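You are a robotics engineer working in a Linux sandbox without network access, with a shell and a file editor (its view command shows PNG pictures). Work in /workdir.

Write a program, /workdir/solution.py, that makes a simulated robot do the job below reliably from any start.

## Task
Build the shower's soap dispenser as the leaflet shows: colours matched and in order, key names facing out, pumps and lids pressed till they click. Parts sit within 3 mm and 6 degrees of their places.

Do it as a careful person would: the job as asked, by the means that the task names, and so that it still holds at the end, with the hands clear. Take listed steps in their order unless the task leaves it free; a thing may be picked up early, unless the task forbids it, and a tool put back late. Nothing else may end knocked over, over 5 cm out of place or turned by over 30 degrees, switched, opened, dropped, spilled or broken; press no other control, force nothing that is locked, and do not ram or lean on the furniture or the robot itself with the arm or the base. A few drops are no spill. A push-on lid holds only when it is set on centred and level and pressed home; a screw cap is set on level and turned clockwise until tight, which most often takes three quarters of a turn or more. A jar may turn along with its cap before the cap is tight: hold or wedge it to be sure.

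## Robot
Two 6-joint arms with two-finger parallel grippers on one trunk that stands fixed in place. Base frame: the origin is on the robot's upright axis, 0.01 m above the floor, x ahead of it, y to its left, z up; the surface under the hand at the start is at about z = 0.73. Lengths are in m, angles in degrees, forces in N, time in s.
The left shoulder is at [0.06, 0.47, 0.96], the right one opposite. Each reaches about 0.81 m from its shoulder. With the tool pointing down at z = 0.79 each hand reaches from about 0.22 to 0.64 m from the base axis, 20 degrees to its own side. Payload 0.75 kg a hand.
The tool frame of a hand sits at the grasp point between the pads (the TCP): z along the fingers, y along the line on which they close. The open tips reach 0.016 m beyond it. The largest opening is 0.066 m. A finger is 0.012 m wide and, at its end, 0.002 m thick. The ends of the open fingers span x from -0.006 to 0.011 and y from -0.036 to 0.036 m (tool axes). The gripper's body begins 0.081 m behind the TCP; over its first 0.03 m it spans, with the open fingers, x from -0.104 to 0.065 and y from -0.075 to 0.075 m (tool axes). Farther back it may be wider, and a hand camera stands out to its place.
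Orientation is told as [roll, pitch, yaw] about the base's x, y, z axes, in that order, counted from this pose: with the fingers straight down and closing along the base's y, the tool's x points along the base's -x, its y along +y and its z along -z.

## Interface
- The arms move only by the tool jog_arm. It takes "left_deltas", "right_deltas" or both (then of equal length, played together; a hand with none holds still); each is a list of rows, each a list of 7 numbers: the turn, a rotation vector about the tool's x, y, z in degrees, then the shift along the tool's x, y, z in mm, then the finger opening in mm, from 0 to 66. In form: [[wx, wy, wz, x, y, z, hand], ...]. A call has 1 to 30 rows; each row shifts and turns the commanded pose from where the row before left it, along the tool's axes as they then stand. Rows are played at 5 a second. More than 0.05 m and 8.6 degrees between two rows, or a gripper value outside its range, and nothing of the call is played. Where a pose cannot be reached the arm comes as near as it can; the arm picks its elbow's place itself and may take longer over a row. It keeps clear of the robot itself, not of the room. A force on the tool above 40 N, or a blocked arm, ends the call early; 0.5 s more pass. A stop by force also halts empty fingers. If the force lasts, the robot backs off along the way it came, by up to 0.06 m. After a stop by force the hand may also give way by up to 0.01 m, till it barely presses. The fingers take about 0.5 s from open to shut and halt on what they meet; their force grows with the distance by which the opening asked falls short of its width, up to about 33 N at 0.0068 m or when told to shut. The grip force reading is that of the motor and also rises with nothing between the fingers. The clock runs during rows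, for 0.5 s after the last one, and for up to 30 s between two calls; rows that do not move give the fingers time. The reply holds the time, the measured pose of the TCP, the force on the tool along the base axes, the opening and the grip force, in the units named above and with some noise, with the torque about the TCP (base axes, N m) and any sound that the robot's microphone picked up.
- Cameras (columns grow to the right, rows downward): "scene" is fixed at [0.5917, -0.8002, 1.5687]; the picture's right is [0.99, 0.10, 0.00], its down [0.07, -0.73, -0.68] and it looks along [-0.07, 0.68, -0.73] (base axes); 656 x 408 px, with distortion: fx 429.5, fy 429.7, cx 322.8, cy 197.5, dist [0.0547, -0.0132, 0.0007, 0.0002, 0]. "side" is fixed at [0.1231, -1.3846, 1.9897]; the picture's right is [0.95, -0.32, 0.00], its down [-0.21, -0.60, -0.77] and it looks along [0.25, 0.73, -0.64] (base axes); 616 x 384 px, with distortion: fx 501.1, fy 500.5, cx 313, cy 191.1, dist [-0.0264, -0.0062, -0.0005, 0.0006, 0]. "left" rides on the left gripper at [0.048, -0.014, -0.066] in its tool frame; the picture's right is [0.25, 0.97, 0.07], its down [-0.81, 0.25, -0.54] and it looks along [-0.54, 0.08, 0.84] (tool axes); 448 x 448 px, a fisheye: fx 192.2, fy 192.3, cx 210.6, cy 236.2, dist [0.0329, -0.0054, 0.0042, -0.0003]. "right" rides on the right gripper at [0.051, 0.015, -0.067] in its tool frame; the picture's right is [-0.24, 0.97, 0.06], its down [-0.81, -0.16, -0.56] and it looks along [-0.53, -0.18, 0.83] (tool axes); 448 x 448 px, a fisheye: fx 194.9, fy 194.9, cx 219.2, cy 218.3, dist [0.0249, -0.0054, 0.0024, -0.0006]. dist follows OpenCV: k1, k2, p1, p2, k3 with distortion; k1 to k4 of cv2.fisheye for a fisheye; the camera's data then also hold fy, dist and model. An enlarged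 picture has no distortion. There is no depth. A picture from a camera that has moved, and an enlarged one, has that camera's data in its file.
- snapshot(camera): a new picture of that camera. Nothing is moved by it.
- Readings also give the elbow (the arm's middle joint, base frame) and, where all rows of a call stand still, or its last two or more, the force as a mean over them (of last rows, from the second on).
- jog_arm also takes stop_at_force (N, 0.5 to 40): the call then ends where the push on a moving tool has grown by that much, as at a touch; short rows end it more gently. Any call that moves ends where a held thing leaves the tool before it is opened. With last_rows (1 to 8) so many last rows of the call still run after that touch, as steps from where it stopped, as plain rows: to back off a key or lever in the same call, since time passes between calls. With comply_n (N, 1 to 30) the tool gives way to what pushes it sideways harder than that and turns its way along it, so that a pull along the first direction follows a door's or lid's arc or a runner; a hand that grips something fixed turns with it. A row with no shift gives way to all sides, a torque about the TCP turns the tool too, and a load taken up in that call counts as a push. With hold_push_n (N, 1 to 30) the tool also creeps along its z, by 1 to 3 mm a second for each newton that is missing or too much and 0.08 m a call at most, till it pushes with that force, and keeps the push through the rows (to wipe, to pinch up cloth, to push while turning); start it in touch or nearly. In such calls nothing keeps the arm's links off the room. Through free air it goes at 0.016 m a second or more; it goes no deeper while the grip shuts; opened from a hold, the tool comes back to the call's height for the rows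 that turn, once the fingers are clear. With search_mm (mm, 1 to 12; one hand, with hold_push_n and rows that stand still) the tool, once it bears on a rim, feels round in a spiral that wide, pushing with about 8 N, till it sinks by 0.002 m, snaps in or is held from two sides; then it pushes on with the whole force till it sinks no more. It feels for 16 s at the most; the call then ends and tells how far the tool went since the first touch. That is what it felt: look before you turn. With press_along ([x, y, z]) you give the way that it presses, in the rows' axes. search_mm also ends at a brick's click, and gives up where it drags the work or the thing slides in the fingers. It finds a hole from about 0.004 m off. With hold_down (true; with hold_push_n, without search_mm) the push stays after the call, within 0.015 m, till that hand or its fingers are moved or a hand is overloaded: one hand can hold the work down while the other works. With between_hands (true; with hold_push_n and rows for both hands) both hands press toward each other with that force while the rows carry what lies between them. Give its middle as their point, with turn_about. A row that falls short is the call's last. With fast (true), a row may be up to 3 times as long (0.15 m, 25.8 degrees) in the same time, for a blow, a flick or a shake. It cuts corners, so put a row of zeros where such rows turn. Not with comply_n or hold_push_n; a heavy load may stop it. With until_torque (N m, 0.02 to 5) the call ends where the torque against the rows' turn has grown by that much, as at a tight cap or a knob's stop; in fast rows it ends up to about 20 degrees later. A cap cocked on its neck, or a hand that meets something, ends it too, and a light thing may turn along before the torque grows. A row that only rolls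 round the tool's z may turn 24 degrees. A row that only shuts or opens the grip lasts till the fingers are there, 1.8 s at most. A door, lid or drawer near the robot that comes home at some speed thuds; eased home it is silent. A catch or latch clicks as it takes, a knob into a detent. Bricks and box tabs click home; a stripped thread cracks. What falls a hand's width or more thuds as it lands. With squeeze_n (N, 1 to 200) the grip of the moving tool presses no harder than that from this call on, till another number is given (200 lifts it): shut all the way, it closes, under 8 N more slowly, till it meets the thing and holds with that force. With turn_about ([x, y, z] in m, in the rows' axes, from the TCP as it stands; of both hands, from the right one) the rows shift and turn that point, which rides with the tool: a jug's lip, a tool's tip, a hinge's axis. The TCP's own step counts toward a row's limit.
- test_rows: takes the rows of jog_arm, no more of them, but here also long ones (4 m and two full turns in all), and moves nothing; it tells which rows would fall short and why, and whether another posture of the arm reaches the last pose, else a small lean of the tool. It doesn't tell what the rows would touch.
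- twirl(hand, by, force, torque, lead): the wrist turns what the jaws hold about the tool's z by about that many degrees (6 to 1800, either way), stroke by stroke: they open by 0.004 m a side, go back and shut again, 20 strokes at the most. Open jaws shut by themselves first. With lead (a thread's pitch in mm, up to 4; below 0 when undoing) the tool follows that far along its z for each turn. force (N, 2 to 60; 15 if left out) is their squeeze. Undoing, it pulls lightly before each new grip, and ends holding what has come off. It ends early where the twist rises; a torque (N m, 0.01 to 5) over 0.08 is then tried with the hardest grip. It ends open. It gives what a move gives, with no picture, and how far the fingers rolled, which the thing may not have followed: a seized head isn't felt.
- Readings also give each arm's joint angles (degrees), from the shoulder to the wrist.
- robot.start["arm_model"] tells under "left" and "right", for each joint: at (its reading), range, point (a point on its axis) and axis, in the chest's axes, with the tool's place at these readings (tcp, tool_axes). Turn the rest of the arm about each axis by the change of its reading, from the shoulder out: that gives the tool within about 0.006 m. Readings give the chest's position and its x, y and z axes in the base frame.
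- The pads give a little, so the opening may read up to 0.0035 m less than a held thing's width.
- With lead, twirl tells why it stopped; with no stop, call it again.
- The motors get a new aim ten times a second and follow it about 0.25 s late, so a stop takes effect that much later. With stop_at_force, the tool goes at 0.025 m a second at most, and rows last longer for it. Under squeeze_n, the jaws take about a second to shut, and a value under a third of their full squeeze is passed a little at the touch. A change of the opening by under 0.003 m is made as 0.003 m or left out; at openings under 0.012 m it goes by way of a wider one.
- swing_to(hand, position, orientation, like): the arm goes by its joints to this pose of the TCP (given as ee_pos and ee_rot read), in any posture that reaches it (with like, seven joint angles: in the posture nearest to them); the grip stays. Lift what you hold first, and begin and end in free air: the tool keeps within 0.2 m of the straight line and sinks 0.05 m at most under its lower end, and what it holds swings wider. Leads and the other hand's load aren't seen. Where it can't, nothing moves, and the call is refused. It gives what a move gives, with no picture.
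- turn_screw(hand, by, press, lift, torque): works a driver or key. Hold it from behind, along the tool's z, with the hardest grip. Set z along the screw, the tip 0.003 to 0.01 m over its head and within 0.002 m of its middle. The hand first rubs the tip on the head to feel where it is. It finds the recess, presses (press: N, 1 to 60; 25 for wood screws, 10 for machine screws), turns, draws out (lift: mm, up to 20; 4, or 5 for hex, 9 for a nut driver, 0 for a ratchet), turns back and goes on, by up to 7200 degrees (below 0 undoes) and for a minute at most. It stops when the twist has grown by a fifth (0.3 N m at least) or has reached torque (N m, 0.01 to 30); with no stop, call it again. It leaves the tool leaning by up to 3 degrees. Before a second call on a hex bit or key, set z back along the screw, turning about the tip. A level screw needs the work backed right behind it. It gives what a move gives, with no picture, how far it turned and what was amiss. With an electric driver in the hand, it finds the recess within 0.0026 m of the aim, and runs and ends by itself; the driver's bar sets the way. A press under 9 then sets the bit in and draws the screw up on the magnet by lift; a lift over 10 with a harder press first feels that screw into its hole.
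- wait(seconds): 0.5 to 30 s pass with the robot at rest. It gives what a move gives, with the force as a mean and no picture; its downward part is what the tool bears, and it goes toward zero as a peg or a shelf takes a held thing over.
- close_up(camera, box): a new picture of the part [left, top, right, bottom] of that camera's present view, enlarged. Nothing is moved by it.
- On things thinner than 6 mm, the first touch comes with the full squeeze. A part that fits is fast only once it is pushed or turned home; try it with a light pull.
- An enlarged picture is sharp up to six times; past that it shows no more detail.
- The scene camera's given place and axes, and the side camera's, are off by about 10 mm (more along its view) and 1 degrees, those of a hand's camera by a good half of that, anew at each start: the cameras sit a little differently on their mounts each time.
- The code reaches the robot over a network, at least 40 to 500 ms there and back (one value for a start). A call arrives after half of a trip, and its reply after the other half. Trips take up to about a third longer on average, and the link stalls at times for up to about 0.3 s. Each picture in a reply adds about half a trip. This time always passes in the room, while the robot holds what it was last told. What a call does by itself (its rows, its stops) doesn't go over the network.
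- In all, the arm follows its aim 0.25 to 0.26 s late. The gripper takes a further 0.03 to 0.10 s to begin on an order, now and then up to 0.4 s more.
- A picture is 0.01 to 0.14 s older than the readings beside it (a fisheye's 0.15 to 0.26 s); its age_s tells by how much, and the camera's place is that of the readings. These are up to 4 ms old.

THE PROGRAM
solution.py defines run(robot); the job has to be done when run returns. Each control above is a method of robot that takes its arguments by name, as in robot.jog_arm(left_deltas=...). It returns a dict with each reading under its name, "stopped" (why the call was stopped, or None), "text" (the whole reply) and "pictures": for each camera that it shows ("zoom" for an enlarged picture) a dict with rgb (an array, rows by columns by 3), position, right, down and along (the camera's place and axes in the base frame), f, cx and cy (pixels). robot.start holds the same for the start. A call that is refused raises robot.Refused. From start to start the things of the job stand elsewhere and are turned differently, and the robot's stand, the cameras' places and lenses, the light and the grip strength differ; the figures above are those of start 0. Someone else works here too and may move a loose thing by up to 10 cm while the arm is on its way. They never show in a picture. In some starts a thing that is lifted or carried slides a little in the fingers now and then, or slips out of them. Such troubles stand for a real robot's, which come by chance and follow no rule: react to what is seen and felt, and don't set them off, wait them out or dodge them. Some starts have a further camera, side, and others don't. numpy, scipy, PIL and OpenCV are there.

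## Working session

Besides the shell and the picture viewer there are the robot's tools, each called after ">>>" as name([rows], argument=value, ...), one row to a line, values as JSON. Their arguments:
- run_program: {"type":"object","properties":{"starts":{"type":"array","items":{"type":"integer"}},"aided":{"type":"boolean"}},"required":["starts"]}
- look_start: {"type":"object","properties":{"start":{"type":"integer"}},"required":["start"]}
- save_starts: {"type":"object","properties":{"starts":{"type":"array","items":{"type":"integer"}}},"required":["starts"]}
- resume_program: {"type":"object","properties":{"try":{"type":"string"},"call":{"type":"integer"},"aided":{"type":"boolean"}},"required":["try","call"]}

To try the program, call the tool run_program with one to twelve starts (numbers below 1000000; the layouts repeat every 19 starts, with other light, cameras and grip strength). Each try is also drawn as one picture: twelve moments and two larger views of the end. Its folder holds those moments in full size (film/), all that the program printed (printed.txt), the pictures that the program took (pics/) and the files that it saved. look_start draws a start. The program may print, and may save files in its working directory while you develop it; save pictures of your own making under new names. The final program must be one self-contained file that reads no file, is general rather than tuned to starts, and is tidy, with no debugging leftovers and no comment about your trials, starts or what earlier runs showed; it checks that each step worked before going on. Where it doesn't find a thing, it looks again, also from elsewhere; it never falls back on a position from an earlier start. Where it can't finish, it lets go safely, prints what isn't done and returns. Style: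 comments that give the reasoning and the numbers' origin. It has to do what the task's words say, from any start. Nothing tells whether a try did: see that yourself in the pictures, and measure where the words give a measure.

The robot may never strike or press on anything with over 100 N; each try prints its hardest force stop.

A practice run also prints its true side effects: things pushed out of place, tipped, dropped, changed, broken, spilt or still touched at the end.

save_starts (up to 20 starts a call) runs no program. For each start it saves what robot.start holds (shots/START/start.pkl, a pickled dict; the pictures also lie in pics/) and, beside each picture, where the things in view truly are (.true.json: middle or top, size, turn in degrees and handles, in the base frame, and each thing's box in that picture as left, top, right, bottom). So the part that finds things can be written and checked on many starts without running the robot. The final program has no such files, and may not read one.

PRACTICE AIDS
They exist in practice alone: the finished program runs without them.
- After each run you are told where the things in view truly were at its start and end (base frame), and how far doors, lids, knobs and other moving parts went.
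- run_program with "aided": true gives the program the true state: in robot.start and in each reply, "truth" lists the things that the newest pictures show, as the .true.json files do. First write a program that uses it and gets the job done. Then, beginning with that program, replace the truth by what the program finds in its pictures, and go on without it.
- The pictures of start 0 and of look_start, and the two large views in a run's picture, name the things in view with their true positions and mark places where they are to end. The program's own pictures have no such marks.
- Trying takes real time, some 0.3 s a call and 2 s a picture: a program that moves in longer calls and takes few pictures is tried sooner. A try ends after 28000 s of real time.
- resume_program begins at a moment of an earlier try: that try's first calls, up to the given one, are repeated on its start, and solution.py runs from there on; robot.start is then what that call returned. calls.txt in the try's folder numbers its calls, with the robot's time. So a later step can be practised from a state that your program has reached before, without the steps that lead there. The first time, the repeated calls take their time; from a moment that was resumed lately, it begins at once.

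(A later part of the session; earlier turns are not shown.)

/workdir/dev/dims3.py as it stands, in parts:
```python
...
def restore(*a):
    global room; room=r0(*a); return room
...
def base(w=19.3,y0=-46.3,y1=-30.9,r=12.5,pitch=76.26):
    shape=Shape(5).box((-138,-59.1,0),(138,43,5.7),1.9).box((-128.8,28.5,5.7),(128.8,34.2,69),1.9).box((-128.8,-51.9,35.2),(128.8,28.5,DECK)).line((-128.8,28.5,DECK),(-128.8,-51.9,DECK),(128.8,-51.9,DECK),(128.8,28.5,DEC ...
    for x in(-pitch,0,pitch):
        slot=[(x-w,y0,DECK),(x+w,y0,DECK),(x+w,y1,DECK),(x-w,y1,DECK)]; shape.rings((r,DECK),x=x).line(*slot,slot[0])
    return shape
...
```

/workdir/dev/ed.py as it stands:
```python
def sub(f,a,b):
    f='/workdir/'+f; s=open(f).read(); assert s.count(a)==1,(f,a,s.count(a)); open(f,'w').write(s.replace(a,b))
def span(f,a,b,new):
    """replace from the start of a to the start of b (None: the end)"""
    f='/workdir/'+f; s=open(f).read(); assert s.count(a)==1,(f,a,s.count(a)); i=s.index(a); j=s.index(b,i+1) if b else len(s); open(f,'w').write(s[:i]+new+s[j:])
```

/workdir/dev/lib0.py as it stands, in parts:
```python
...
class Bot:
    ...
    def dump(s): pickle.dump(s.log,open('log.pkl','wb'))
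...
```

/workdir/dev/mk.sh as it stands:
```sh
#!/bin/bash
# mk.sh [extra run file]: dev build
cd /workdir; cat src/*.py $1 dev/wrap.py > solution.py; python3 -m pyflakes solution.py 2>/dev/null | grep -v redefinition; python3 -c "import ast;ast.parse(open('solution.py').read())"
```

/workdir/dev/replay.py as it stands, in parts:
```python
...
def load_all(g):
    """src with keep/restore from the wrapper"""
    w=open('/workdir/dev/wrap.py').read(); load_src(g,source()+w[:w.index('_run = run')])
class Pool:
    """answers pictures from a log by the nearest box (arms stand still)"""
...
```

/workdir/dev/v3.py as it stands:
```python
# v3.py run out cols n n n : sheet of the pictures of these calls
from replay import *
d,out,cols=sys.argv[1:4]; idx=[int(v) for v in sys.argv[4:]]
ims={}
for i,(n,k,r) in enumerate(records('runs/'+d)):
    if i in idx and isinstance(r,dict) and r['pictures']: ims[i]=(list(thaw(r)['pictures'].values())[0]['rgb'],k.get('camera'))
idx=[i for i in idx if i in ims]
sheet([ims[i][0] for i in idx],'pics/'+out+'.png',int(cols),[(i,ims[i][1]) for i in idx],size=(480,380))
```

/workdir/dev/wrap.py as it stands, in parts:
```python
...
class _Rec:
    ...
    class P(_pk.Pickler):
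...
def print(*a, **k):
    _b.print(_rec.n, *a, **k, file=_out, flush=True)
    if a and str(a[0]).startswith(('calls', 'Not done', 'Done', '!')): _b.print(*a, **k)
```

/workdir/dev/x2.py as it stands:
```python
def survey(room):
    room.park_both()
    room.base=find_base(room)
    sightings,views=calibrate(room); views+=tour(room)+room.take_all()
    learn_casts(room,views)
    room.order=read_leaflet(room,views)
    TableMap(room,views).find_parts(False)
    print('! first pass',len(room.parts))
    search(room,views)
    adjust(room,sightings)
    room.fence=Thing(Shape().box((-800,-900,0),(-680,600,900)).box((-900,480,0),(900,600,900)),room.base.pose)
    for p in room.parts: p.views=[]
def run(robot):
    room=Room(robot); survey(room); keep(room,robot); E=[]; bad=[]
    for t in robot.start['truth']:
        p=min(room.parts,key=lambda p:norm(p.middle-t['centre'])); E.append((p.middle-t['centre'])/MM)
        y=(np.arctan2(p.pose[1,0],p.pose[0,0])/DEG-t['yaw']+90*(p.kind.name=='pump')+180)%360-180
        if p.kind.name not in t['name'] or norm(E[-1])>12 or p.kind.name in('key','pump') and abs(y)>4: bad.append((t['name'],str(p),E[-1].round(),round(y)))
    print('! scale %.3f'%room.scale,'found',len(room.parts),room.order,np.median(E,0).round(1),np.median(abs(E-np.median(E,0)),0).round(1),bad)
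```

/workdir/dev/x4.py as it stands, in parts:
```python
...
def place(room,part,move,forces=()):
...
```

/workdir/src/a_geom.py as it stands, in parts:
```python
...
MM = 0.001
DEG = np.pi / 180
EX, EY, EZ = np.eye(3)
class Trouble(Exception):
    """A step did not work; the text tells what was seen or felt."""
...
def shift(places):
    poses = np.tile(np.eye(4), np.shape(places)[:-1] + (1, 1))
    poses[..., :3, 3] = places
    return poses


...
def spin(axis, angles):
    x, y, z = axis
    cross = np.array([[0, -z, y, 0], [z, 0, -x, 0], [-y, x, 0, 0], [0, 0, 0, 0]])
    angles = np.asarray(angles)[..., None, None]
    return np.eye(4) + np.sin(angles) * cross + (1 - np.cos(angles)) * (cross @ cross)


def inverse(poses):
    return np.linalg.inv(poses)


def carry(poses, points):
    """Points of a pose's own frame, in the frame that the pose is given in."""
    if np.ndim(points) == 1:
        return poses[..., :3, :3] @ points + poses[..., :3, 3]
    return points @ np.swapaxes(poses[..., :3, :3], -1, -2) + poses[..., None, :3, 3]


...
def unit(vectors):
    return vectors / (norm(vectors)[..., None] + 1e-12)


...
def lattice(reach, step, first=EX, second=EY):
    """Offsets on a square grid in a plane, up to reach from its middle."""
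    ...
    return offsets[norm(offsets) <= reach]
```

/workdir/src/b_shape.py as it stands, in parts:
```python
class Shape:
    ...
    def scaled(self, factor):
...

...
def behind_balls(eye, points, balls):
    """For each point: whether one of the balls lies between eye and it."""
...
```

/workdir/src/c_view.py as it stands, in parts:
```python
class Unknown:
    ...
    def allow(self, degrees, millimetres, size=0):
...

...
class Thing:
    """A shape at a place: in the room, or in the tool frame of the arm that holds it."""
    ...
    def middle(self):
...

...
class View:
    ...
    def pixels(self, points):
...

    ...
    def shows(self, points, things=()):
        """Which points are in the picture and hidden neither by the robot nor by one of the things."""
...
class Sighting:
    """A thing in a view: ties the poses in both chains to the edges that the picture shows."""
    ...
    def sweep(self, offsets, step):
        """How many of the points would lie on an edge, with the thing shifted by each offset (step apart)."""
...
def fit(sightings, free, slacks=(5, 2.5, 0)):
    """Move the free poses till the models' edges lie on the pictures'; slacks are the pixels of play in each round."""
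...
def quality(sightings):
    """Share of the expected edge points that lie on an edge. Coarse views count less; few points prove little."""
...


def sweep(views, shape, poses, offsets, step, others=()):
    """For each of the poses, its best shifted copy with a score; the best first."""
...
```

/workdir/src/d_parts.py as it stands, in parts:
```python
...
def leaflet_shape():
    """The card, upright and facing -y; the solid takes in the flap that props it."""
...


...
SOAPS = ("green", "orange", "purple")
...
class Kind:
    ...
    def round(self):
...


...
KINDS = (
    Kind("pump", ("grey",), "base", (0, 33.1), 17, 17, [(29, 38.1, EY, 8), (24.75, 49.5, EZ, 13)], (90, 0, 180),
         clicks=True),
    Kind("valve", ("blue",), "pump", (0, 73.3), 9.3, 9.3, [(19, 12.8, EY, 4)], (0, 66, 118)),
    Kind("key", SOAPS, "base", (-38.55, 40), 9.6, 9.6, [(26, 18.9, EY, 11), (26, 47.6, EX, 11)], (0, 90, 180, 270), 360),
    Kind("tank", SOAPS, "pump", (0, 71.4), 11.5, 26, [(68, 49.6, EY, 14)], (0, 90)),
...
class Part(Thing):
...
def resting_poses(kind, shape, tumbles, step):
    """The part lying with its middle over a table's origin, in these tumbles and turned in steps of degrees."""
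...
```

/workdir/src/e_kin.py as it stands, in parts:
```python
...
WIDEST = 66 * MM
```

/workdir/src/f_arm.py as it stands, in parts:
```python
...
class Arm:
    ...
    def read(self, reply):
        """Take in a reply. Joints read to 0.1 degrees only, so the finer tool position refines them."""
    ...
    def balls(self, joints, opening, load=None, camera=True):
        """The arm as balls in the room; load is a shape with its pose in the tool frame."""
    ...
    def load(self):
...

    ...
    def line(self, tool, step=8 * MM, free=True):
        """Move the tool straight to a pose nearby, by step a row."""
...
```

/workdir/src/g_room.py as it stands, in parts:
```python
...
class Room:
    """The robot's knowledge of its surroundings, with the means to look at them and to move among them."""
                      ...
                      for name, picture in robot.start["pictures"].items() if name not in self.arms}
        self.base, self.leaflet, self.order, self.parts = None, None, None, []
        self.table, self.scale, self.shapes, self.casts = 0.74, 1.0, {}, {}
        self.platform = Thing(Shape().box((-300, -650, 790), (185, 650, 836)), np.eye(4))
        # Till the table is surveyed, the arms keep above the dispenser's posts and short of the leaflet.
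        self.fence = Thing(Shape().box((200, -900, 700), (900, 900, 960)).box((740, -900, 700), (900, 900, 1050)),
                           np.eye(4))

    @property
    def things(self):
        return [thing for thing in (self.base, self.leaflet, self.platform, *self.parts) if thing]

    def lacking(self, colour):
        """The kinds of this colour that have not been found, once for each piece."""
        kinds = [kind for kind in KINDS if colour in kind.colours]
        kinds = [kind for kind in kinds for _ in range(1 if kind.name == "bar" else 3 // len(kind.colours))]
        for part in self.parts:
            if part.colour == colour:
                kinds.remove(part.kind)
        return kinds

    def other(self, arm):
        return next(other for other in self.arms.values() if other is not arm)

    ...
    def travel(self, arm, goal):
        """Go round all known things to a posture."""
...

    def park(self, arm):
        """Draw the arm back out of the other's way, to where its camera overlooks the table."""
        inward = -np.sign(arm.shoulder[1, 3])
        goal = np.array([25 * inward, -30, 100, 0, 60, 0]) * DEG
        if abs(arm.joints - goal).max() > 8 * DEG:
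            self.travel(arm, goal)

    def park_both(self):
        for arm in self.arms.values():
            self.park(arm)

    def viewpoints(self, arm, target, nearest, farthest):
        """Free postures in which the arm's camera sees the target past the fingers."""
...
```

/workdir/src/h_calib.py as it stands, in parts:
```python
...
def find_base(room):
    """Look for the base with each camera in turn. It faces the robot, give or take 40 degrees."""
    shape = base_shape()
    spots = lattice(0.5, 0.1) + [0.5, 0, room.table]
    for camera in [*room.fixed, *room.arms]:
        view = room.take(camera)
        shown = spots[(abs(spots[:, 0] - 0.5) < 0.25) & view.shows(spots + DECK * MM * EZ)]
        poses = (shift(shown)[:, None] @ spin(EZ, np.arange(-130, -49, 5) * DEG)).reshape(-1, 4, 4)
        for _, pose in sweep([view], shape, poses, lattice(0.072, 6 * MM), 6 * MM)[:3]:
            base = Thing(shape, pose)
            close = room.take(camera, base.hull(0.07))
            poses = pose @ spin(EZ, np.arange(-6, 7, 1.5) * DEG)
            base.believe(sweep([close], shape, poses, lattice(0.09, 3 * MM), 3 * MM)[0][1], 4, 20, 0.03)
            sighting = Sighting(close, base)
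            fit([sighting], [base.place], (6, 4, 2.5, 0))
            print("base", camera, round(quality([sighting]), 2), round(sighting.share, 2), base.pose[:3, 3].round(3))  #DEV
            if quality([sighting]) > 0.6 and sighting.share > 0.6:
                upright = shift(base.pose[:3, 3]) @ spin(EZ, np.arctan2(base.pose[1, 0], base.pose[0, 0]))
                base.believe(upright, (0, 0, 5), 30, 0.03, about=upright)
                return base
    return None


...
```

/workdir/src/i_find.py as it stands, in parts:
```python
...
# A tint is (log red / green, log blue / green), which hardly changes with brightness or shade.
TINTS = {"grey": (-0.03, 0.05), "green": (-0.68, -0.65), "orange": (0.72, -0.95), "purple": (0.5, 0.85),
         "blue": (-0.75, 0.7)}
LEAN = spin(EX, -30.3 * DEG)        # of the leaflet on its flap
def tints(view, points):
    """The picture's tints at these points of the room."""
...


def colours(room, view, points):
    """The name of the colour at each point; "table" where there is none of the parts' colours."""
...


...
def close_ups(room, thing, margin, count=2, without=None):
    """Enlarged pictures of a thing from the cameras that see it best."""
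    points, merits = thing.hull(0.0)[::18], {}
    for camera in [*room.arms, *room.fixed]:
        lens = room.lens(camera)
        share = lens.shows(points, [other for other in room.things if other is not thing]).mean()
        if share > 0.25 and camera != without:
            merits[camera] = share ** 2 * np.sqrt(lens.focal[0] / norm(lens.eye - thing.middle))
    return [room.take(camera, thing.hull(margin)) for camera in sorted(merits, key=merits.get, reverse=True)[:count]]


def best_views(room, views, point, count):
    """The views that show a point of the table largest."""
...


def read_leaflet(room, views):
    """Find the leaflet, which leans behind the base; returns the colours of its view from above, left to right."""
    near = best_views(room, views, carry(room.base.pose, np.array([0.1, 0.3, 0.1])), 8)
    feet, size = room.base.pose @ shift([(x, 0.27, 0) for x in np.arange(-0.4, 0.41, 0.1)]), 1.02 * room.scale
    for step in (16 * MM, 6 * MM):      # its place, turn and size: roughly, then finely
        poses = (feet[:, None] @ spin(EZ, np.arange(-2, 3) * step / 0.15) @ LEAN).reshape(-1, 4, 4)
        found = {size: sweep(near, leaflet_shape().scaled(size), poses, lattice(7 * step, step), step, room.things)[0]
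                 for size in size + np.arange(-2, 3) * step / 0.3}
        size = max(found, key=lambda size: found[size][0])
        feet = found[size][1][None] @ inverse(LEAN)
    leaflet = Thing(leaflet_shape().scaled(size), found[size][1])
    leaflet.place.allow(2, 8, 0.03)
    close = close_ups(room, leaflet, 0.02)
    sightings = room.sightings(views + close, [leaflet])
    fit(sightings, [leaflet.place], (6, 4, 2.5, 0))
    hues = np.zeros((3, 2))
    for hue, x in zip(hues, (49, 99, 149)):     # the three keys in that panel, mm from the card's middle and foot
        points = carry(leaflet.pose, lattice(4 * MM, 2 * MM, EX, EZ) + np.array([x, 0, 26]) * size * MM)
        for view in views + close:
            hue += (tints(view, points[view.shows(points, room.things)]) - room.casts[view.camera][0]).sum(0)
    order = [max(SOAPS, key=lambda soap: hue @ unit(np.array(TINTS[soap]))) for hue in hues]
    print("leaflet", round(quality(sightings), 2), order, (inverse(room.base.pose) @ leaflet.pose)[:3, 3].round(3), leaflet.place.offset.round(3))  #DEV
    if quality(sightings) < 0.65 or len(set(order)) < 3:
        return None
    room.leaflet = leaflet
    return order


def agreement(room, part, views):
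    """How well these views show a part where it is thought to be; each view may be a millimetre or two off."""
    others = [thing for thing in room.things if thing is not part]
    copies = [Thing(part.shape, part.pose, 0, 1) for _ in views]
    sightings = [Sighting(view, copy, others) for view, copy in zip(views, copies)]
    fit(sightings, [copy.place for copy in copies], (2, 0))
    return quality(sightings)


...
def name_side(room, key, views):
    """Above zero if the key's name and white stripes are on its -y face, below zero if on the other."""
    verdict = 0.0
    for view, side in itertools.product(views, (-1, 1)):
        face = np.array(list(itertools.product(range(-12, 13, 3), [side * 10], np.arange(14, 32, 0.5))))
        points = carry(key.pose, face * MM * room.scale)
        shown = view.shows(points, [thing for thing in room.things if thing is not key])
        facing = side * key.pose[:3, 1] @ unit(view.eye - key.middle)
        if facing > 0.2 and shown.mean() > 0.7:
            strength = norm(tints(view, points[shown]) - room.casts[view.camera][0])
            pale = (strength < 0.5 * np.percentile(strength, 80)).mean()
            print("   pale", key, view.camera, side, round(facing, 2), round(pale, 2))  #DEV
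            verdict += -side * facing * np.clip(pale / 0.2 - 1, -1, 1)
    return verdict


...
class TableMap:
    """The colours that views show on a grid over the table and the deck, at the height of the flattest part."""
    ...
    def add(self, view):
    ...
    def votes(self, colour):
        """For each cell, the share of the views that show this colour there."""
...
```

```bash
cd /workdir && cat > dev/st.py <<'EOF'
from replay import *
import time
load_all(globals())
class R:
    def snapshot(s,camera): return s.start
    def close_up(s,camera,box): return dict(pictures=dict(zoom=s.start['pictures'][camera]))
def run_dir(st): return sorted(glob.glob(f'/workdir/runs/02[0-2]_start{st}'))[-1]
def seen(st):
    f=sorted(glob.glob(f'/workdir/runs/02[01]_start{st}/state_*v.z'))[-1]; d=os.path.dirname(f); n=int(f.split('_')[-1][:-3])
    r=Pool(d,n-3,n+50); room,views=restore(f,r); room.order=None; return room,views
def surveyed(st):
    f=sorted(f for f in glob.glob(f'/workdir/runs/02[0-2]_start{st}/state_*.z') if f[-3]!='v')[-1]
    return restore(f,R())
EOF
cat > /tmp/t.py <<'EOF'
import sys; sys.path.insert(0,'/workdir/dev')
from st import *
room,views=seen(15); read_leaflet(room,views)
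m=TableMap(room,views)
v=m.votes('orange').reshape(m.size)[::-1]
ims=[cv2.resize(np.uint8(255*np.dstack([v]*3)),None,fx=2,fy=2)]
p=np.array([.624,.282,room.table+.013]); c=m.tree.query(p[:2])[1]
for vw,w,n in zip(m.views,m.weights,m.names):
    if w[c]>0:
        print(vw.camera,round(w[c]),n[c],tints(vw,m.cells[c][None]).round(2))
        x,y=vw.pixels(m.cells[c]).round().astype(int); im=np.pad(vw.rgb,((40,40),(40,40),(0,0)))[y:y+80,x:x+80].copy(); im=cv2.resize(im,None,fx=3,fy=3); cv2.circle(im,(121,121),4,(0,255,0),1); ims.append(im)
cv2.imwrite('pics/a.png',np.vstack([np.pad(ims[0],((0,0),(0,1440-ims[0].shape[1]),(0,0))),np.hstack(ims[1:7]),np.hstack(ims[-6:])])[...,::-1])
EOF
python3 /tmp/t.py; grep -h leaflet runs/02[01]*/out.txt | cut -c1-150; head -3 runs/021_start14/out.txt
```

```text
leaflet 0.96 ['green', 'orange', 'purple'] [0.227 0.24  0.003] [ 0.001 -0.002 -0.02  -0.    -0.002  0.004  0.005]
left 303 table [[ 0.56 -0.47]]
left 125 table [[ 0.53 -0.49]]
left 85 table [[ 0.58 -0.48]]
left 110 table [[ 0.6  -0.47]]
left 243 table [[ 0.56 -0.42]]
left 391 table [[ 0.42 -0.35]]
left 166 table [[ 0.58 -0.47]]
right 55 orange [[ 0.64 -0.66]]
right 74 table [[ 0.63 -0.63]]
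right 77 table [[ 0.61 -0.61]]
right 156 table [[ 0.63 -0.66]]
right 207 table [[ 0.63 -0.56]]
right 54 table [[ 0.63 -0.65]]
left 147 table [[ 0.59 -0.47]]
left 447 table [[ 0.62 -0.47]]
left 427 table [[ 0.52 -0.39]]
right 78 table [[ 0.58 -0.56]]
left 184 table [[ 0.49 -0.36]]
right 57 table [[ 0.64 -0.59]]
scene 193 table [[ 0.49 -0.42]]
side 123 table [[ 0.59 -0.42]]
96 leaflet 0.94 ['green', 'orange', 'purple'] [0.293 0.235 0.002] [ 0.004 -0.002  0.004 -0.     0.002  0.002 -0.012]
92 leaflet 0.95 ['green', 'orange', 'purple'] [0.24  0.258 0.001] [ 0.002 -0.002  0.003  0.001  0.001  0.002  0.008]
94 leaflet 0.92 ['green', 'orange', 'purple'] [0.278 0.258 0.002] [ 0.002 -0.     0.005 -0.    -0.     0.002  0.001]
92 leaflet 0.92 ['green', 'orange', 'purple'] [0.126 0.222 0.002] [ 0.003 -0.     0.01  -0.003 -0.002  0.002 -0.001]
91 leaflet 0.95 ['green', 'orange', 'purple'] [0.247 0.233 0.002] [-0.    -0.004  0.014  0.     0.     0.003  0.003]
93 leaflet 0.89 ['green', 'orange', 'purple'] [0.201 0.246 0.002] [-0.001  0.002 -0.01  -0.001 -0.003  0.002  0.001]
89 leaflet 0.87 ['green', 'orange', 'purple'] [0.242 0.232 0.002] [-0.001  0.001 -0.013 -0.002 -0.001  0.003  0.007]
93 leaflet 0.93 ['green', 'orange', 'purple'] [0.239 0.253 0.003] [ 0.001 -0.005  0.013 -0.001  0.001  0.003 -0.005]
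92 leaflet 0.95 ['green', 'orange', 'purple'] [0.241 0.265 0.003] [ 0.     0.001 -0.01   0.    -0.001  0.003  0.006]
94 leaflet 0.95 ['green', 'orange', 'purple'] [0.198 0.26  0.002] [ 0.003 -0.007 -0.018  0.001 -0.004  0.004  0.006]
93 leaflet 0.91 ['green', 'orange', 'purple'] [0.198 0.214 0.003] [ 0.001 -0.005  0.006 -0.001  0.     0.004  0.004]
91 leaflet 0.94 ['green', 'orange', 'purple'] [0.267 0.251 0.002] [ 0.004 -0.003  0.02   0.002  0.004  0.002 -0.002]
94 leaflet 0.93 ['green', 'orange', 'purple'] [0.198 0.253 0.003] [ 0.002 -0.002  0.019 -0.003 -0.001  0.003 -0.006]
97 leaflet 0.89 ['green', 'orange', 'purple'] [0.249 0.236 0.003] [ 0.001 -0.001 -0.017  0.001 -0.002  0.003  0.005]
94 leaflet 0.88 ['green', 'orange', 'purple'] [0.301 0.227 0.002] [-0.001  0.003  0.007  0.     0.002  0.001 -0.004]
94 leaflet 0.96 ['green', 'orange', 'purple'] [0.227 0.24  0.003] [ 0.001 -0.002 -0.02  -0.    -0.002  0.004  0.005]
94 leaflet 0.94 ['green', 'orange', 'purple'] [0.297 0.221 0.002] [ 0.001 -0.002  0.001 -0.002  0.005  0.002 -0.011]
91 leaflet 0.68 ['green', 'orange', 'orange'] [0.316 0.187 0.002] [ 0.003 -0.009 -0.012 -0.002  0.002  0.003 -0.008]
92 leaflet 0.86 ['green', 'orange', 'purple'] [0.233 0.247 0.002] [-0.    -0.001  0.012 -0.     0.003  0.002 -0.005]
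93 leaflet 0.95 ['green', 'orange', 'purple'] [0.241 0.264 0.002] [-0.     0.001 -0.011  0.001  0.002  0.003  0.006]
7 base scene 0.28 1.0 [ 0.824 -0.204  0.737]
8 base scene 0.34 1.0 [ 0.771 -0.111  0.739]
9 base scene 0.35 1.0 [ 0.771 -0.131  0.742]
```

View /workdir/pics/a.png

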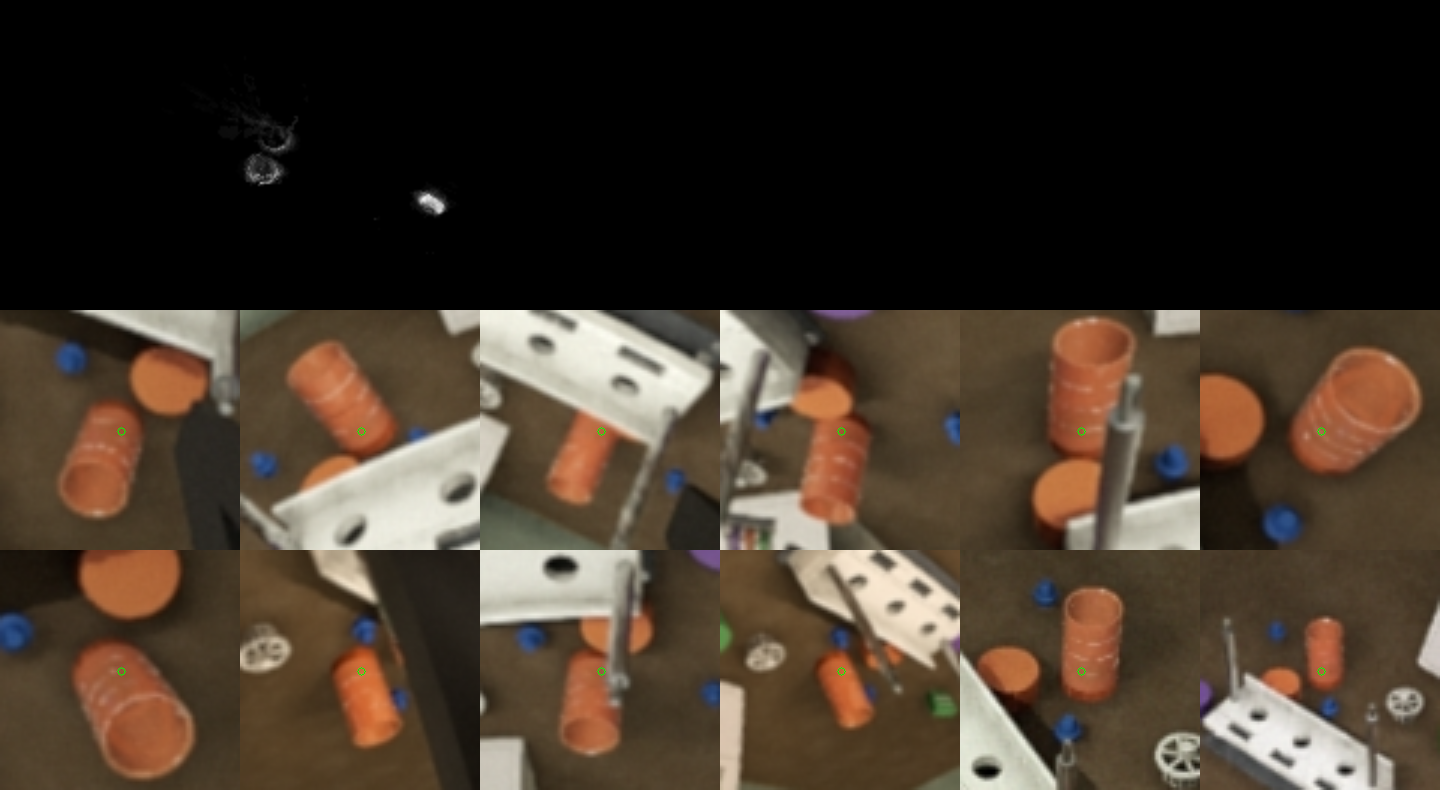

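```bash
cd /workdir && cat > dev/t31.py <<'EOF'
from st import *
import json
print=lambda *a:0
out={}
for st in range(19):
    room,views=seen(st)
    if st in(15,17):
        for t in room.robot.start['truth']:
            k=next(k for k in KINDS if k.name==t['name'].split()[-1]); sh=room.shapes[k.name]
            room.parts.append(Part(k,t['name'].split()[0] if len(k.colours)>1 else k.colours[0],sh,shift([*t['centre'][:2],room.table])@spin(EZ,(t['yaw']-90*(k.name=='pump'))*DEG)@resting_poses(k,sh,k.tumbles[:1],360)[0]))
    else:
        s=surveyed(st); room.parts=s.parts; room.leaflet=s.leaflet
    table=carry(room.base.pose,lattice(.18,.02)*[2.5,1,0])
    for v in views:
        def lv(pts):
            c,r=np.round(v.pixels(pts)).astype(int).clip(0,v.size-1).T; return v.rgb[r,c]
        for p in room.parts:
            pts=np.r_[p.middle[:2],room.table+.013]+lattice(.005 if p.kind.name in('valve','key','bar') else .012,.002)
            out.setdefault((st,v.camera,str(p)),[]).append(lv(pts[v.shows(pts,[t for t in room.things if t is not p])]))
        out.setdefault((st,v.camera,'table x'),[]).append(lv(table[v.shows(table,room.things)]))
        out[st,v.camera,'cast']=room.casts[v.camera]
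pickle.dump(out,open('/tmp/cols.pkl','wb'))
EOF
python3 dev/t31.py && cat > /tmp/t.py <<'EOF'
import pickle,numpy as np,cv2
o=pickle.load(open('/tmp/cols.pkl','rb'))
C=dict(grey=(90,90,90),green=(0,170,0),orange=(0,120,255),purple=(200,0,160),blue=(255,80,0),table=(30,60,110))
im=np.full((900,1500,3),255,np.uint8)
def px(t): return int(450+t[0]*300),int(450-t[1]*280)
for g in np.arange(-1.5,1.6,.5):
    cv2.line(im,px((g,-1.6)),px((g,1.6)),(220,220,220)); cv2.line(im,px((-1.5,g)),px((1.5,g)),(220,220,220)); cv2.putText(im,str(g),px((g,-1.58)),0,.4,0); cv2.putText(im,str(g),px((-1.5,g)),0,.4,0)
for (st,cam,n),v in o.items():
    if n=='cast': continue
    l=np.log(np.vstack(v)+6.)
    if len(l)<10: continue
    c=o[st,cam,'cast']; t=np.median(l[:,[0,2]]-l[:,[1]],0)
    cv2.circle(im,px(t-c[0]),2,C[n.split()[0]],-1)
    if n.split()[0] in('orange','grey'): cv2.circle(im,(int(1200+(t-c[1])[0]*400),int(350-(t-c[1])[1]*400)),2,C[n.split()[0]],-1)
    if n.startswith('table'):
        for x in (l[:,[0,2]]-l[:,[1]]-c[1])[::20]: cv2.circle(im,(int(1200+x[0]*400),int(350-x[1]*400)),0,C['table'],-1)
cv2.imwrite('/workdir/pics/a.png',im)
EOF
python3 /tmp/t.py
```

```text
(no output)
```

View /workdir/pics/a.png

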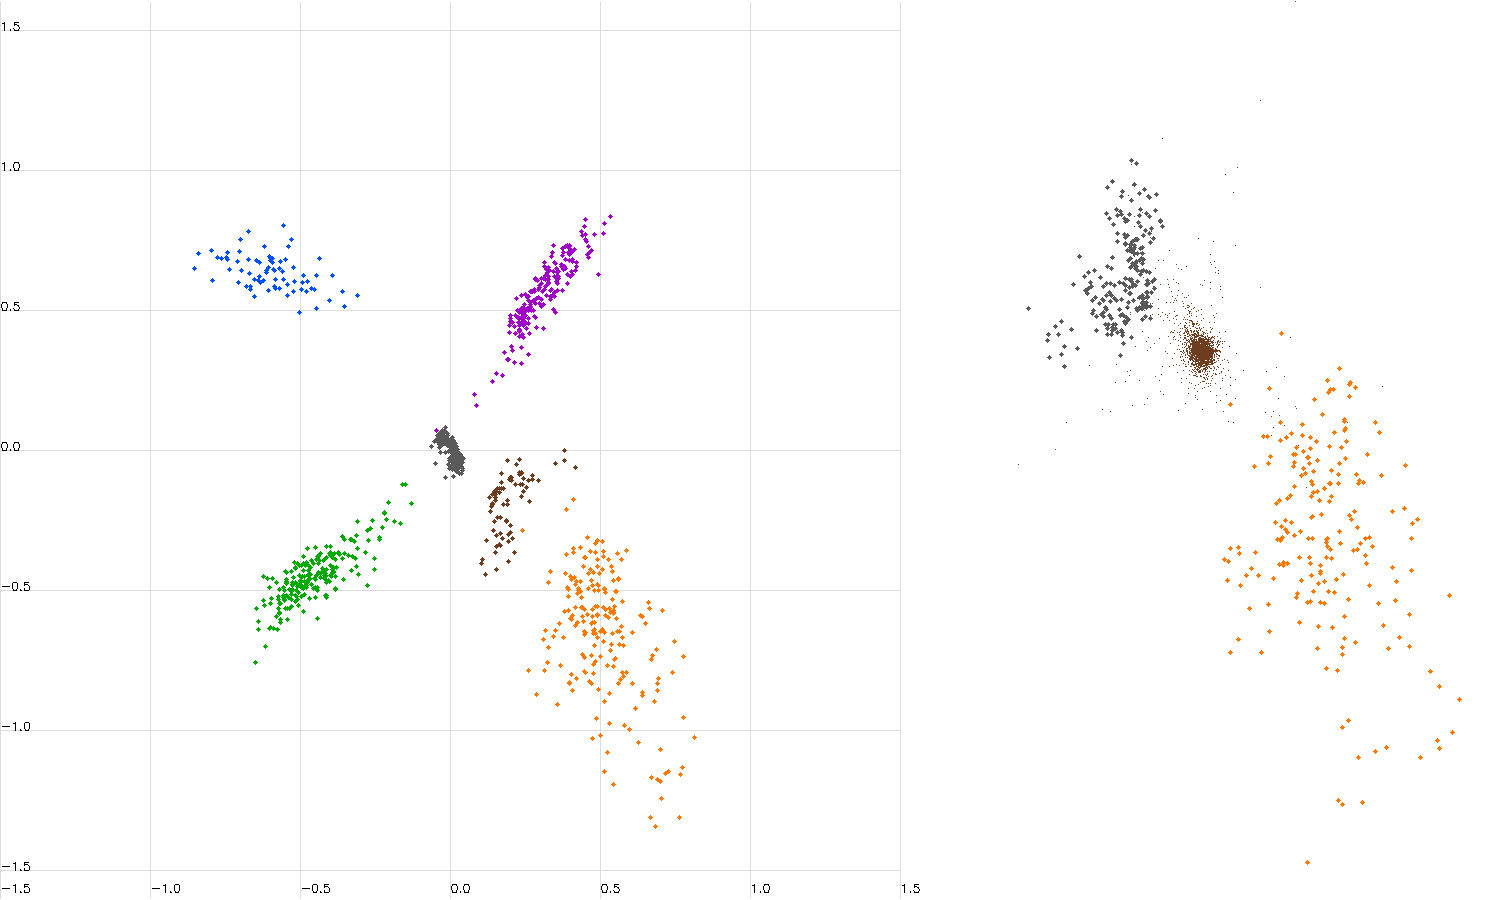

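```bash
cd /workdir && cat > /tmp/e.py <<'EOF'
exec(open('/workdir/dev/ed.py').read())
span('src/i_find.py','TINTS = {','LEAN = ','''TINTS = {"green": (-0.3, -0.3), "orange": (0.48, -0.5), "purple": (0.2, 0.38), "blue": (-0.45, 0.5), "grey": (0, 0)}
''')
span('src/i_find.py','def read_leaflet','def agreement','''def find_leaflet(room, views):
    """The leaflet, which leans somewhere behind the base, and its size."""
    near = best_views(room, views, carry(room.base.pose, np.array([0.1, 0.3, 0.1])), 10)

    def likeliest(feet, size, step):
        poses = (feet[:, None] @ spin(EZ, np.arange(-2, 3) * step / 0.15) @ LEAN).reshape(-1, 4, 4)
        found = [(score, size, pose) for size in size + np.arange(-2, 3) * step / 0.3 for score, pose in
                 sweep(near, leaflet_shape().scaled(size), poses, lattice(7 * step, step), step, room.things)[:2]]
        return sorted(found, key=lambda entry: -entry[0])

    feet = room.base.pose @ shift([(x, 0.27, 0) for x in np.arange(-0.4, 0.41, 0.1)])
    for _, size, pose in likeliest(feet, 1.02 * room.scale, 16 * MM):
        _, size, pose = likeliest(pose[None] @ inverse(LEAN), size, 6 * MM)[0]
        leaflet = Thing(leaflet_shape().scaled(size), pose)
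        leaflet.place.allow(2, 8, 0.03)
        sightings = room.sightings(views, [leaflet])
        fit(sightings, [leaflet.place], (6, 4, 2.5, 0))
        print("leaflet", round(quality(sightings), 2), round(size / room.scale, 3), (inverse(room.base.pose) @ leaflet.pose)[:3, 3].round(3))  #DEV
        if quality(sightings) > 0.77:
            return leaflet, size
    raise Trouble("the leaflet is nowhere to be seen")


def read_leaflet(room, views):
    """The colours in the leaflet's view from above, from left to right."""
    leaflet, size = find_leaflet(room, views)
    hues = np.zeros((3, 2))
    for view in views + close_ups(room, leaflet, 0.02):
        for hue, x in zip(hues, (49, 99, 149)):     # the three keys in that panel, mm from the card's middle and foot
            points = carry(leaflet.pose, lattice(4 * MM, 2 * MM, EX, EZ) + np.array([x, 0, 26]) * size * MM)
            hue += (tints(view, points[view.shows(points, room.things)]) - room.casts[view.camera][0]).sum(0)
    order = [max(SOAPS, key=lambda soap: hue @ unit(np.array(TINTS[soap]))) for hue in hues]
    if len(set(order)) < 3:
        raise Trouble("the leaflet's colours cannot be told apart")
    room.leaflet, room.order = leaflet, order


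''')
EOF
python3 /tmp/e.py; cat > /tmp/t.py <<'EOF'
import sys; sys.path.insert(0,'/workdir/dev')
from st import *
import st as S
for st in map(int,sys.argv[1:]):
    room,views=seen(st); o=[]; S.print=lambda *a:o.append(a[1:3]); t=time.process_time()
    try: read_leaflet(room,views)
    except Trouble as e: o.append(str(e))
    P(st,o,room.order,round(time.process_time()-t))
EOF
seq 0 18 | xargs -P2 -n10 python3 /tmp/t.py; python3 dev/v3.py 021_start14 a 3 6 7 10 11 12 13; head -8 runs/021_start14/out.txt
```

```text
10 [(0.9, 1.04)] ['green', 'orange', 'purple'] 4
11 [(0.95, 0.967)] ['green', 'orange', 'purple'] 4
12 [(0.91, 0.986)] ['green', 'orange', 'purple'] 4
13 [(0.95, 1.001)] ['green', 'orange', 'purple'] 4
14 [(0.93, 0.956)] ['green', 'orange', 'purple'] 4
15 [(0.95, 1.074)] ['green', 'orange', 'purple'] 4
16 [(0.93, 1.059)] ['green', 'orange', 'purple'] 4
17 [(0.94, 1.061)] ['green', 'orange', 'purple'] 4
18 [(0.93, 1.093)] ['green', 'orange', 'purple'] 4
0 [(0.93, 0.986)] ['green', 'orange', 'purple'] 4
1 [(0.94, 1.02)] ['green', 'orange', 'purple'] 4
2 [(0.94, 0.935)] ['green', 'orange', 'purple'] 4
3 [(0.91, 1.04)] ['green', 'orange', 'purple'] 4
4 [(0.92, 0.986)] ['green', 'orange', 'purple'] 4
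5 [(0.94, 1.02)] ['green', 'orange', 'purple'] 4
6 [(0.89, 1.095)] ['green', 'orange', 'purple'] 4
7 [(0.9, 1.074)] ['green', 'orange', 'purple'] 4
8 [(0.94, 1.058)] ['green', 'orange', 'purple'] 4
9 [(0.95, 1.007)] ['green', 'orange', 'purple'] 4
7 base scene 0.28 1.0 [ 0.824 -0.204  0.737]
8 base scene 0.34 1.0 [ 0.771 -0.111  0.739]
9 base scene 0.35 1.0 [ 0.771 -0.131  0.742]
11 base side 0.8 1.0 [0.458 0.14  0.746]
12 lock scene 0.12 [  0.9  -0.7   7.4 -50.9  60.7  20.5]
94 leaflet 0.88 ['green', 'orange', 'purple'] [0.301 0.227 0.002] [-0.001  0.003  0.007  0.     0.002  0.001 -0.004]
95 identify grey 0.99 [0.263 0.07  0.729] ['side'] [(0.83, 'bar', 98), (0.82, 'bar', 98), (0.54, 'bar', 96), (0.3, 'bar', 104), (0.22, 'pump', 95), (0.22, 'pump', 94)]
97 identify grey 0.99 [0.578 0.058 0.729] ['side', 'right'] [(0.66, 'pump', -108), (0.65, 'pump', -108), (0.44, 'pump', 70), (0.43, 'pump', 69), (0.27, 'strainer', 0)]
```

View /workdir/pics/a.png

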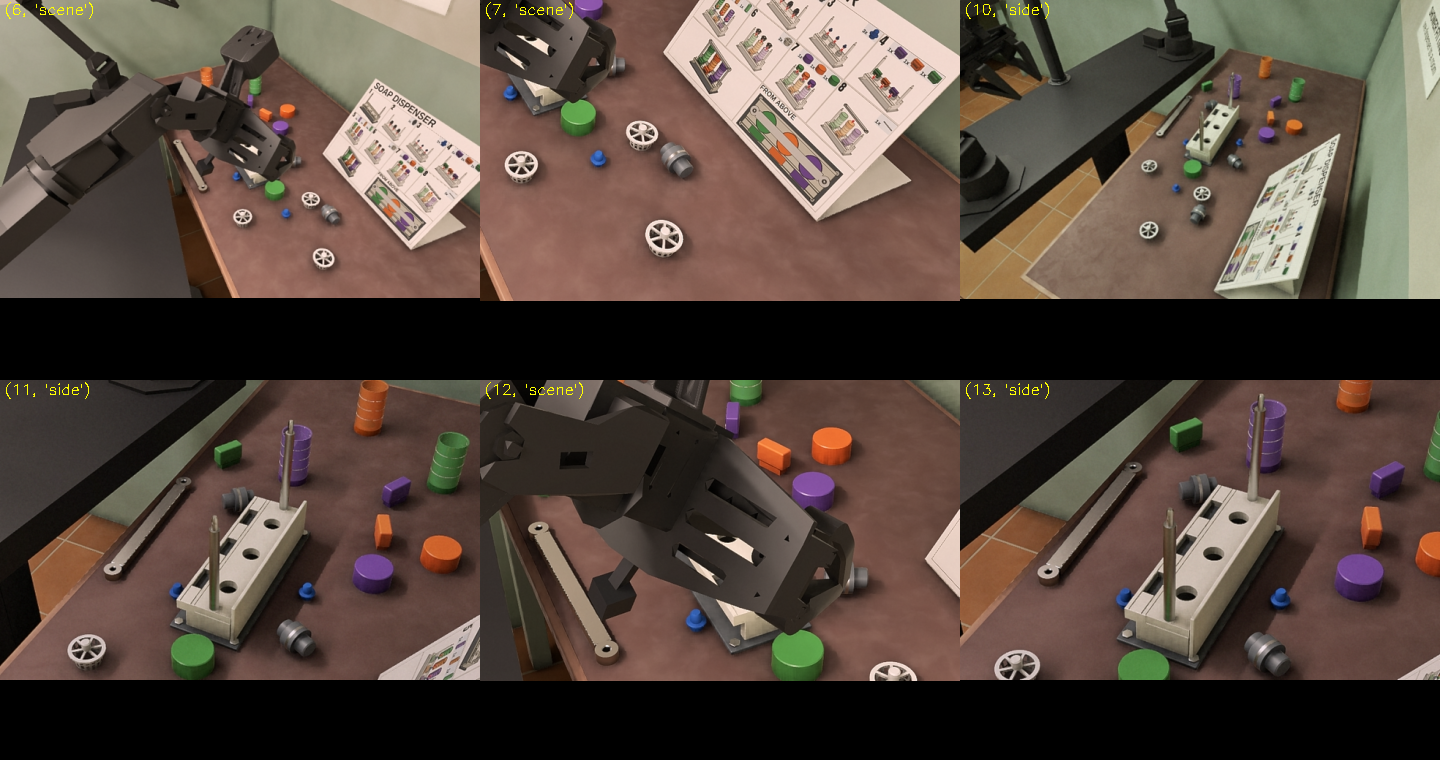

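```bash
cd /workdir && cat > /tmp/t.py <<'EOF'
import sys; sys.path.insert(0,'/workdir/dev')
from st import *
for st in list(range(19))+[19,38,57,20,39]:
    r=R(); r.start=pickle.load(open(f'shots/{st}/start.pkl','rb')); room=Room(r)
    spots=lattice(.2,.02)*[1,2,0]+[.5,.15,.8]; o=[]
    for side,arm in room.arms.items():
        inward=-np.sign(arm.shoulder[1,3])
        C=np.array([[w*inward,s,e,0,p,0] for s,e,p in((-30,100,60),(-45,130,50)) for w in (25,0,50)])*DEG
        o.append([int(100*max(behind_balls(c.pose[:3,3],spots,b).mean() for c in room.fixed.values())) for b in arm.balls(C,WIDEST)])
    print(st,[c.pose[:3,3].round(2).tolist() for c in room.fixed.values()],o)
print(r.start['arm_model']['right']['range'])
EOF
python3 /tmp/t.py
```

```text
0 [[0.59, -0.8, 1.57], [0.12, -1.38, 1.99]] [[0, 0, 0, 0, 0, 0], [18, 25, 3, 2, 3, 0]]
1 [[-0.25, -0.35, 1.94], [0.64, -0.29, 1.68]] [[0, 0, 0, 0, 0, 0], [0, 0, 4, 0, 0, 0]]
2 [[0.8, -0.6, 1.59], [-0.18, -0.84, 1.81]] [[0, 0, 0, 0, 0, 0], [32, 26, 41, 12, 6, 11]]
3 [[0.36, -0.8, 1.84], [0.94, -0.29, 1.63]] [[0, 0, 0, 0, 0, 0], [0, 0, 0, 0, 0, 0]]
4 [[0.89, -0.27, 1.76], [0.13, 0.65, 1.76]] [[25, 24, 5, 3, 3, 0], [0, 0, 0, 0, 0, 0]]
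5 [[0.09, -0.78, 2.03], [-0.13, 0.46, 2.03]] [[21, 14, 20, 7, 5, 4], [9, 3, 5, 0, 0, 0]]
6 [[0.86, 0.31, 1.73], [0.07, -0.82, 2.01]] [[0, 0, 0, 0, 0, 0], [13, 7, 9, 0, 0, 0]]
7 [[-0.01, -0.38, 1.81], [0.93, 0.41, 1.81]] [[0, 0, 0, 0, 0, 0], [0, 0, 6, 0, 0, 0]]
8 [[0.29, -0.9, 1.47], [0.77, -1.54, 1.84]] [[0, 0, 0, 0, 0, 0], [4, 20, 0, 0, 0, 0]]
9 [[0.09, -0.81, 1.46], [0.75, -0.84, 1.46]] [[0, 0, 0, 0, 0, 0], [26, 47, 3, 34, 27, 11]]
10 [[0.05, 0.92, 1.62], [0.46, -0.95, 1.64]] [[12, 32, 0, 17, 20, 2], [0, 0, 0, 0, 0, 0]]
11 [[0.73, -0.55, 1.54], [0.08, 0.88, 1.73]] [[21, 38, 3, 9, 10, 0], [0, 0, 0, 0, 0, 0]]
12 [[0.3, -0.52, 1.52], [0.79, -1.09, 1.94]] [[0, 0, 0, 0, 0, 0], [4, 0, 0, 0, 0, 0]]
13 [[-0.66, -0.71, 1.95], [0.68, -0.54, 1.53]] [[0, 0, 0, 0, 0, 0], [0, 0, 4, 3, 0, 11]]
14 [[0.18, -0.69, 1.5], [0.84, -0.57, 1.5]] [[0, 0, 0, 0, 0, 0], [51, 63, 13, 6, 4, 0]]
15 [[0.03, -0.48, 1.76], [-0.58, -0.61, 2.32]] [[0, 0, 0, 0, 0, 0], [7, 0, 16, 0, 0, 2]]
16 [[0.48, -0.6, 1.73], [-0.19, -0.62, 1.99]] [[0, 0, 0, 0, 0, 0], [9, 0, 21, 0, 0, 2]]
17 [[0.22, -0.57, 1.76], [0.65, -1.34, 2.0]] [[0, 0, 0, 0, 0, 0], [5, 0, 0, 0, 0, 0]]
18 [[0.53, -0.58, 1.66], [0.03, 0.8, 1.66]] [[32, 49, 9, 14, 17, 5], [0, 0, 0, 0, 0, 0]]
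19 [[0.49, -0.78, 1.83], [0.47, 0.59, 1.85]] [[0, 0, 0, 0, 0, 0], [0, 0, 0, 0, 0, 0]]
38 [[0.14, -1.12, 1.65], [0.54, -0.63, 1.75]] [[0, 0, 0, 0, 0, 0], [19, 38, 0, 8, 10, 0]]
57 [[0.46, -0.83, 1.54], [0.45, -1.42, 2.0]] [[0, 0, 0, 0, 0, 0], [0, 0, 0, 0, 0, 0]]
20 [[0.19, 0.92, 1.71], [0.75, -0.18, 1.71]] [[9, 29, 0, 1, 4, 0], [0, 0, 0, 0, 0, 0]]
39 [[0.14, 0.94, 1.68], [0.8, -0.18, 1.68]] [[11, 30, 0, 5, 9, 0], [0, 0, 0, 0, 0, 0]]
[[-175.0, 175.0], [-104.0, 70.0], [0.0, 0.0], [2.0, 178.0], [-175.0, 175.0], [-105.0, 126.0], [-175.0, 175.0]]
```

```bash
cd /workdir && cat > /tmp/e.py <<'EOF'
exec(open('/workdir/dev/ed.py').read())
span('src/g_room.py','    def park(self, arm):','    def park_both','''    def park(self, arm):
        """Draw the arm back out of the other's way, to where it hides least of the table from the fixed cameras."""
        inward = -np.sign(arm.shoulder[1, 3])
        goals = np.array([[25 * inward, -30, 100, 0, 60, 0], [45 * inward, -30, 100, 0, 60, 0],
                          [25 * inward, -45, 130, 0, 50, 0]]) * DEG
        spots = lattice(0.2, 0.04) * [1, 2, 0] + [0.5, 0.15, 0.8]
        hidden = [sum(behind_balls(camera.prior[:3, 3], spots, balls).mean() for camera in self.fixed.values())
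                  for balls in arm.balls(goals, WIDEST)]
        if abs(arm.joints - goals).max(1).min() > 8 * DEG:
            self.travel(arm, goals[np.argmin(np.add(hidden, [0, 0.05, 0.1]))])

''')
sub('src/g_room.py','''    def lacking(self''','''    @property
    def loose(self):
        return [part for part in self.parts if not part.seated]

    def but(self, thing):
        return [other for other in self.things if other is not thing]

    def lacking(self''')
sub('src/i_find.py','[other for other in room.things if other is not thing]','room.but(thing)')
sub('src/i_find.py','''    others = [thing for thing in room.things if thing is not part]
''','')
sub('src/i_find.py','Sighting(view, copy, others)','Sighting(view, copy, room.but(part))')
sub('src/i_find.py','[thing for thing in room.things if thing is not key]','room.but(key)')
sub('src/h_calib.py','''                return base
    return None''','''                return base
    raise Trouble("the dispenser's base is nowhere to be seen")''')
sub('dev/x2.py','room.order=read_leaflet(room,views)','read_leaflet(room,views)')
EOF
python3 /tmp/e.py; dev/mk.sh dev/x2.py
```

```text
(no output)
```

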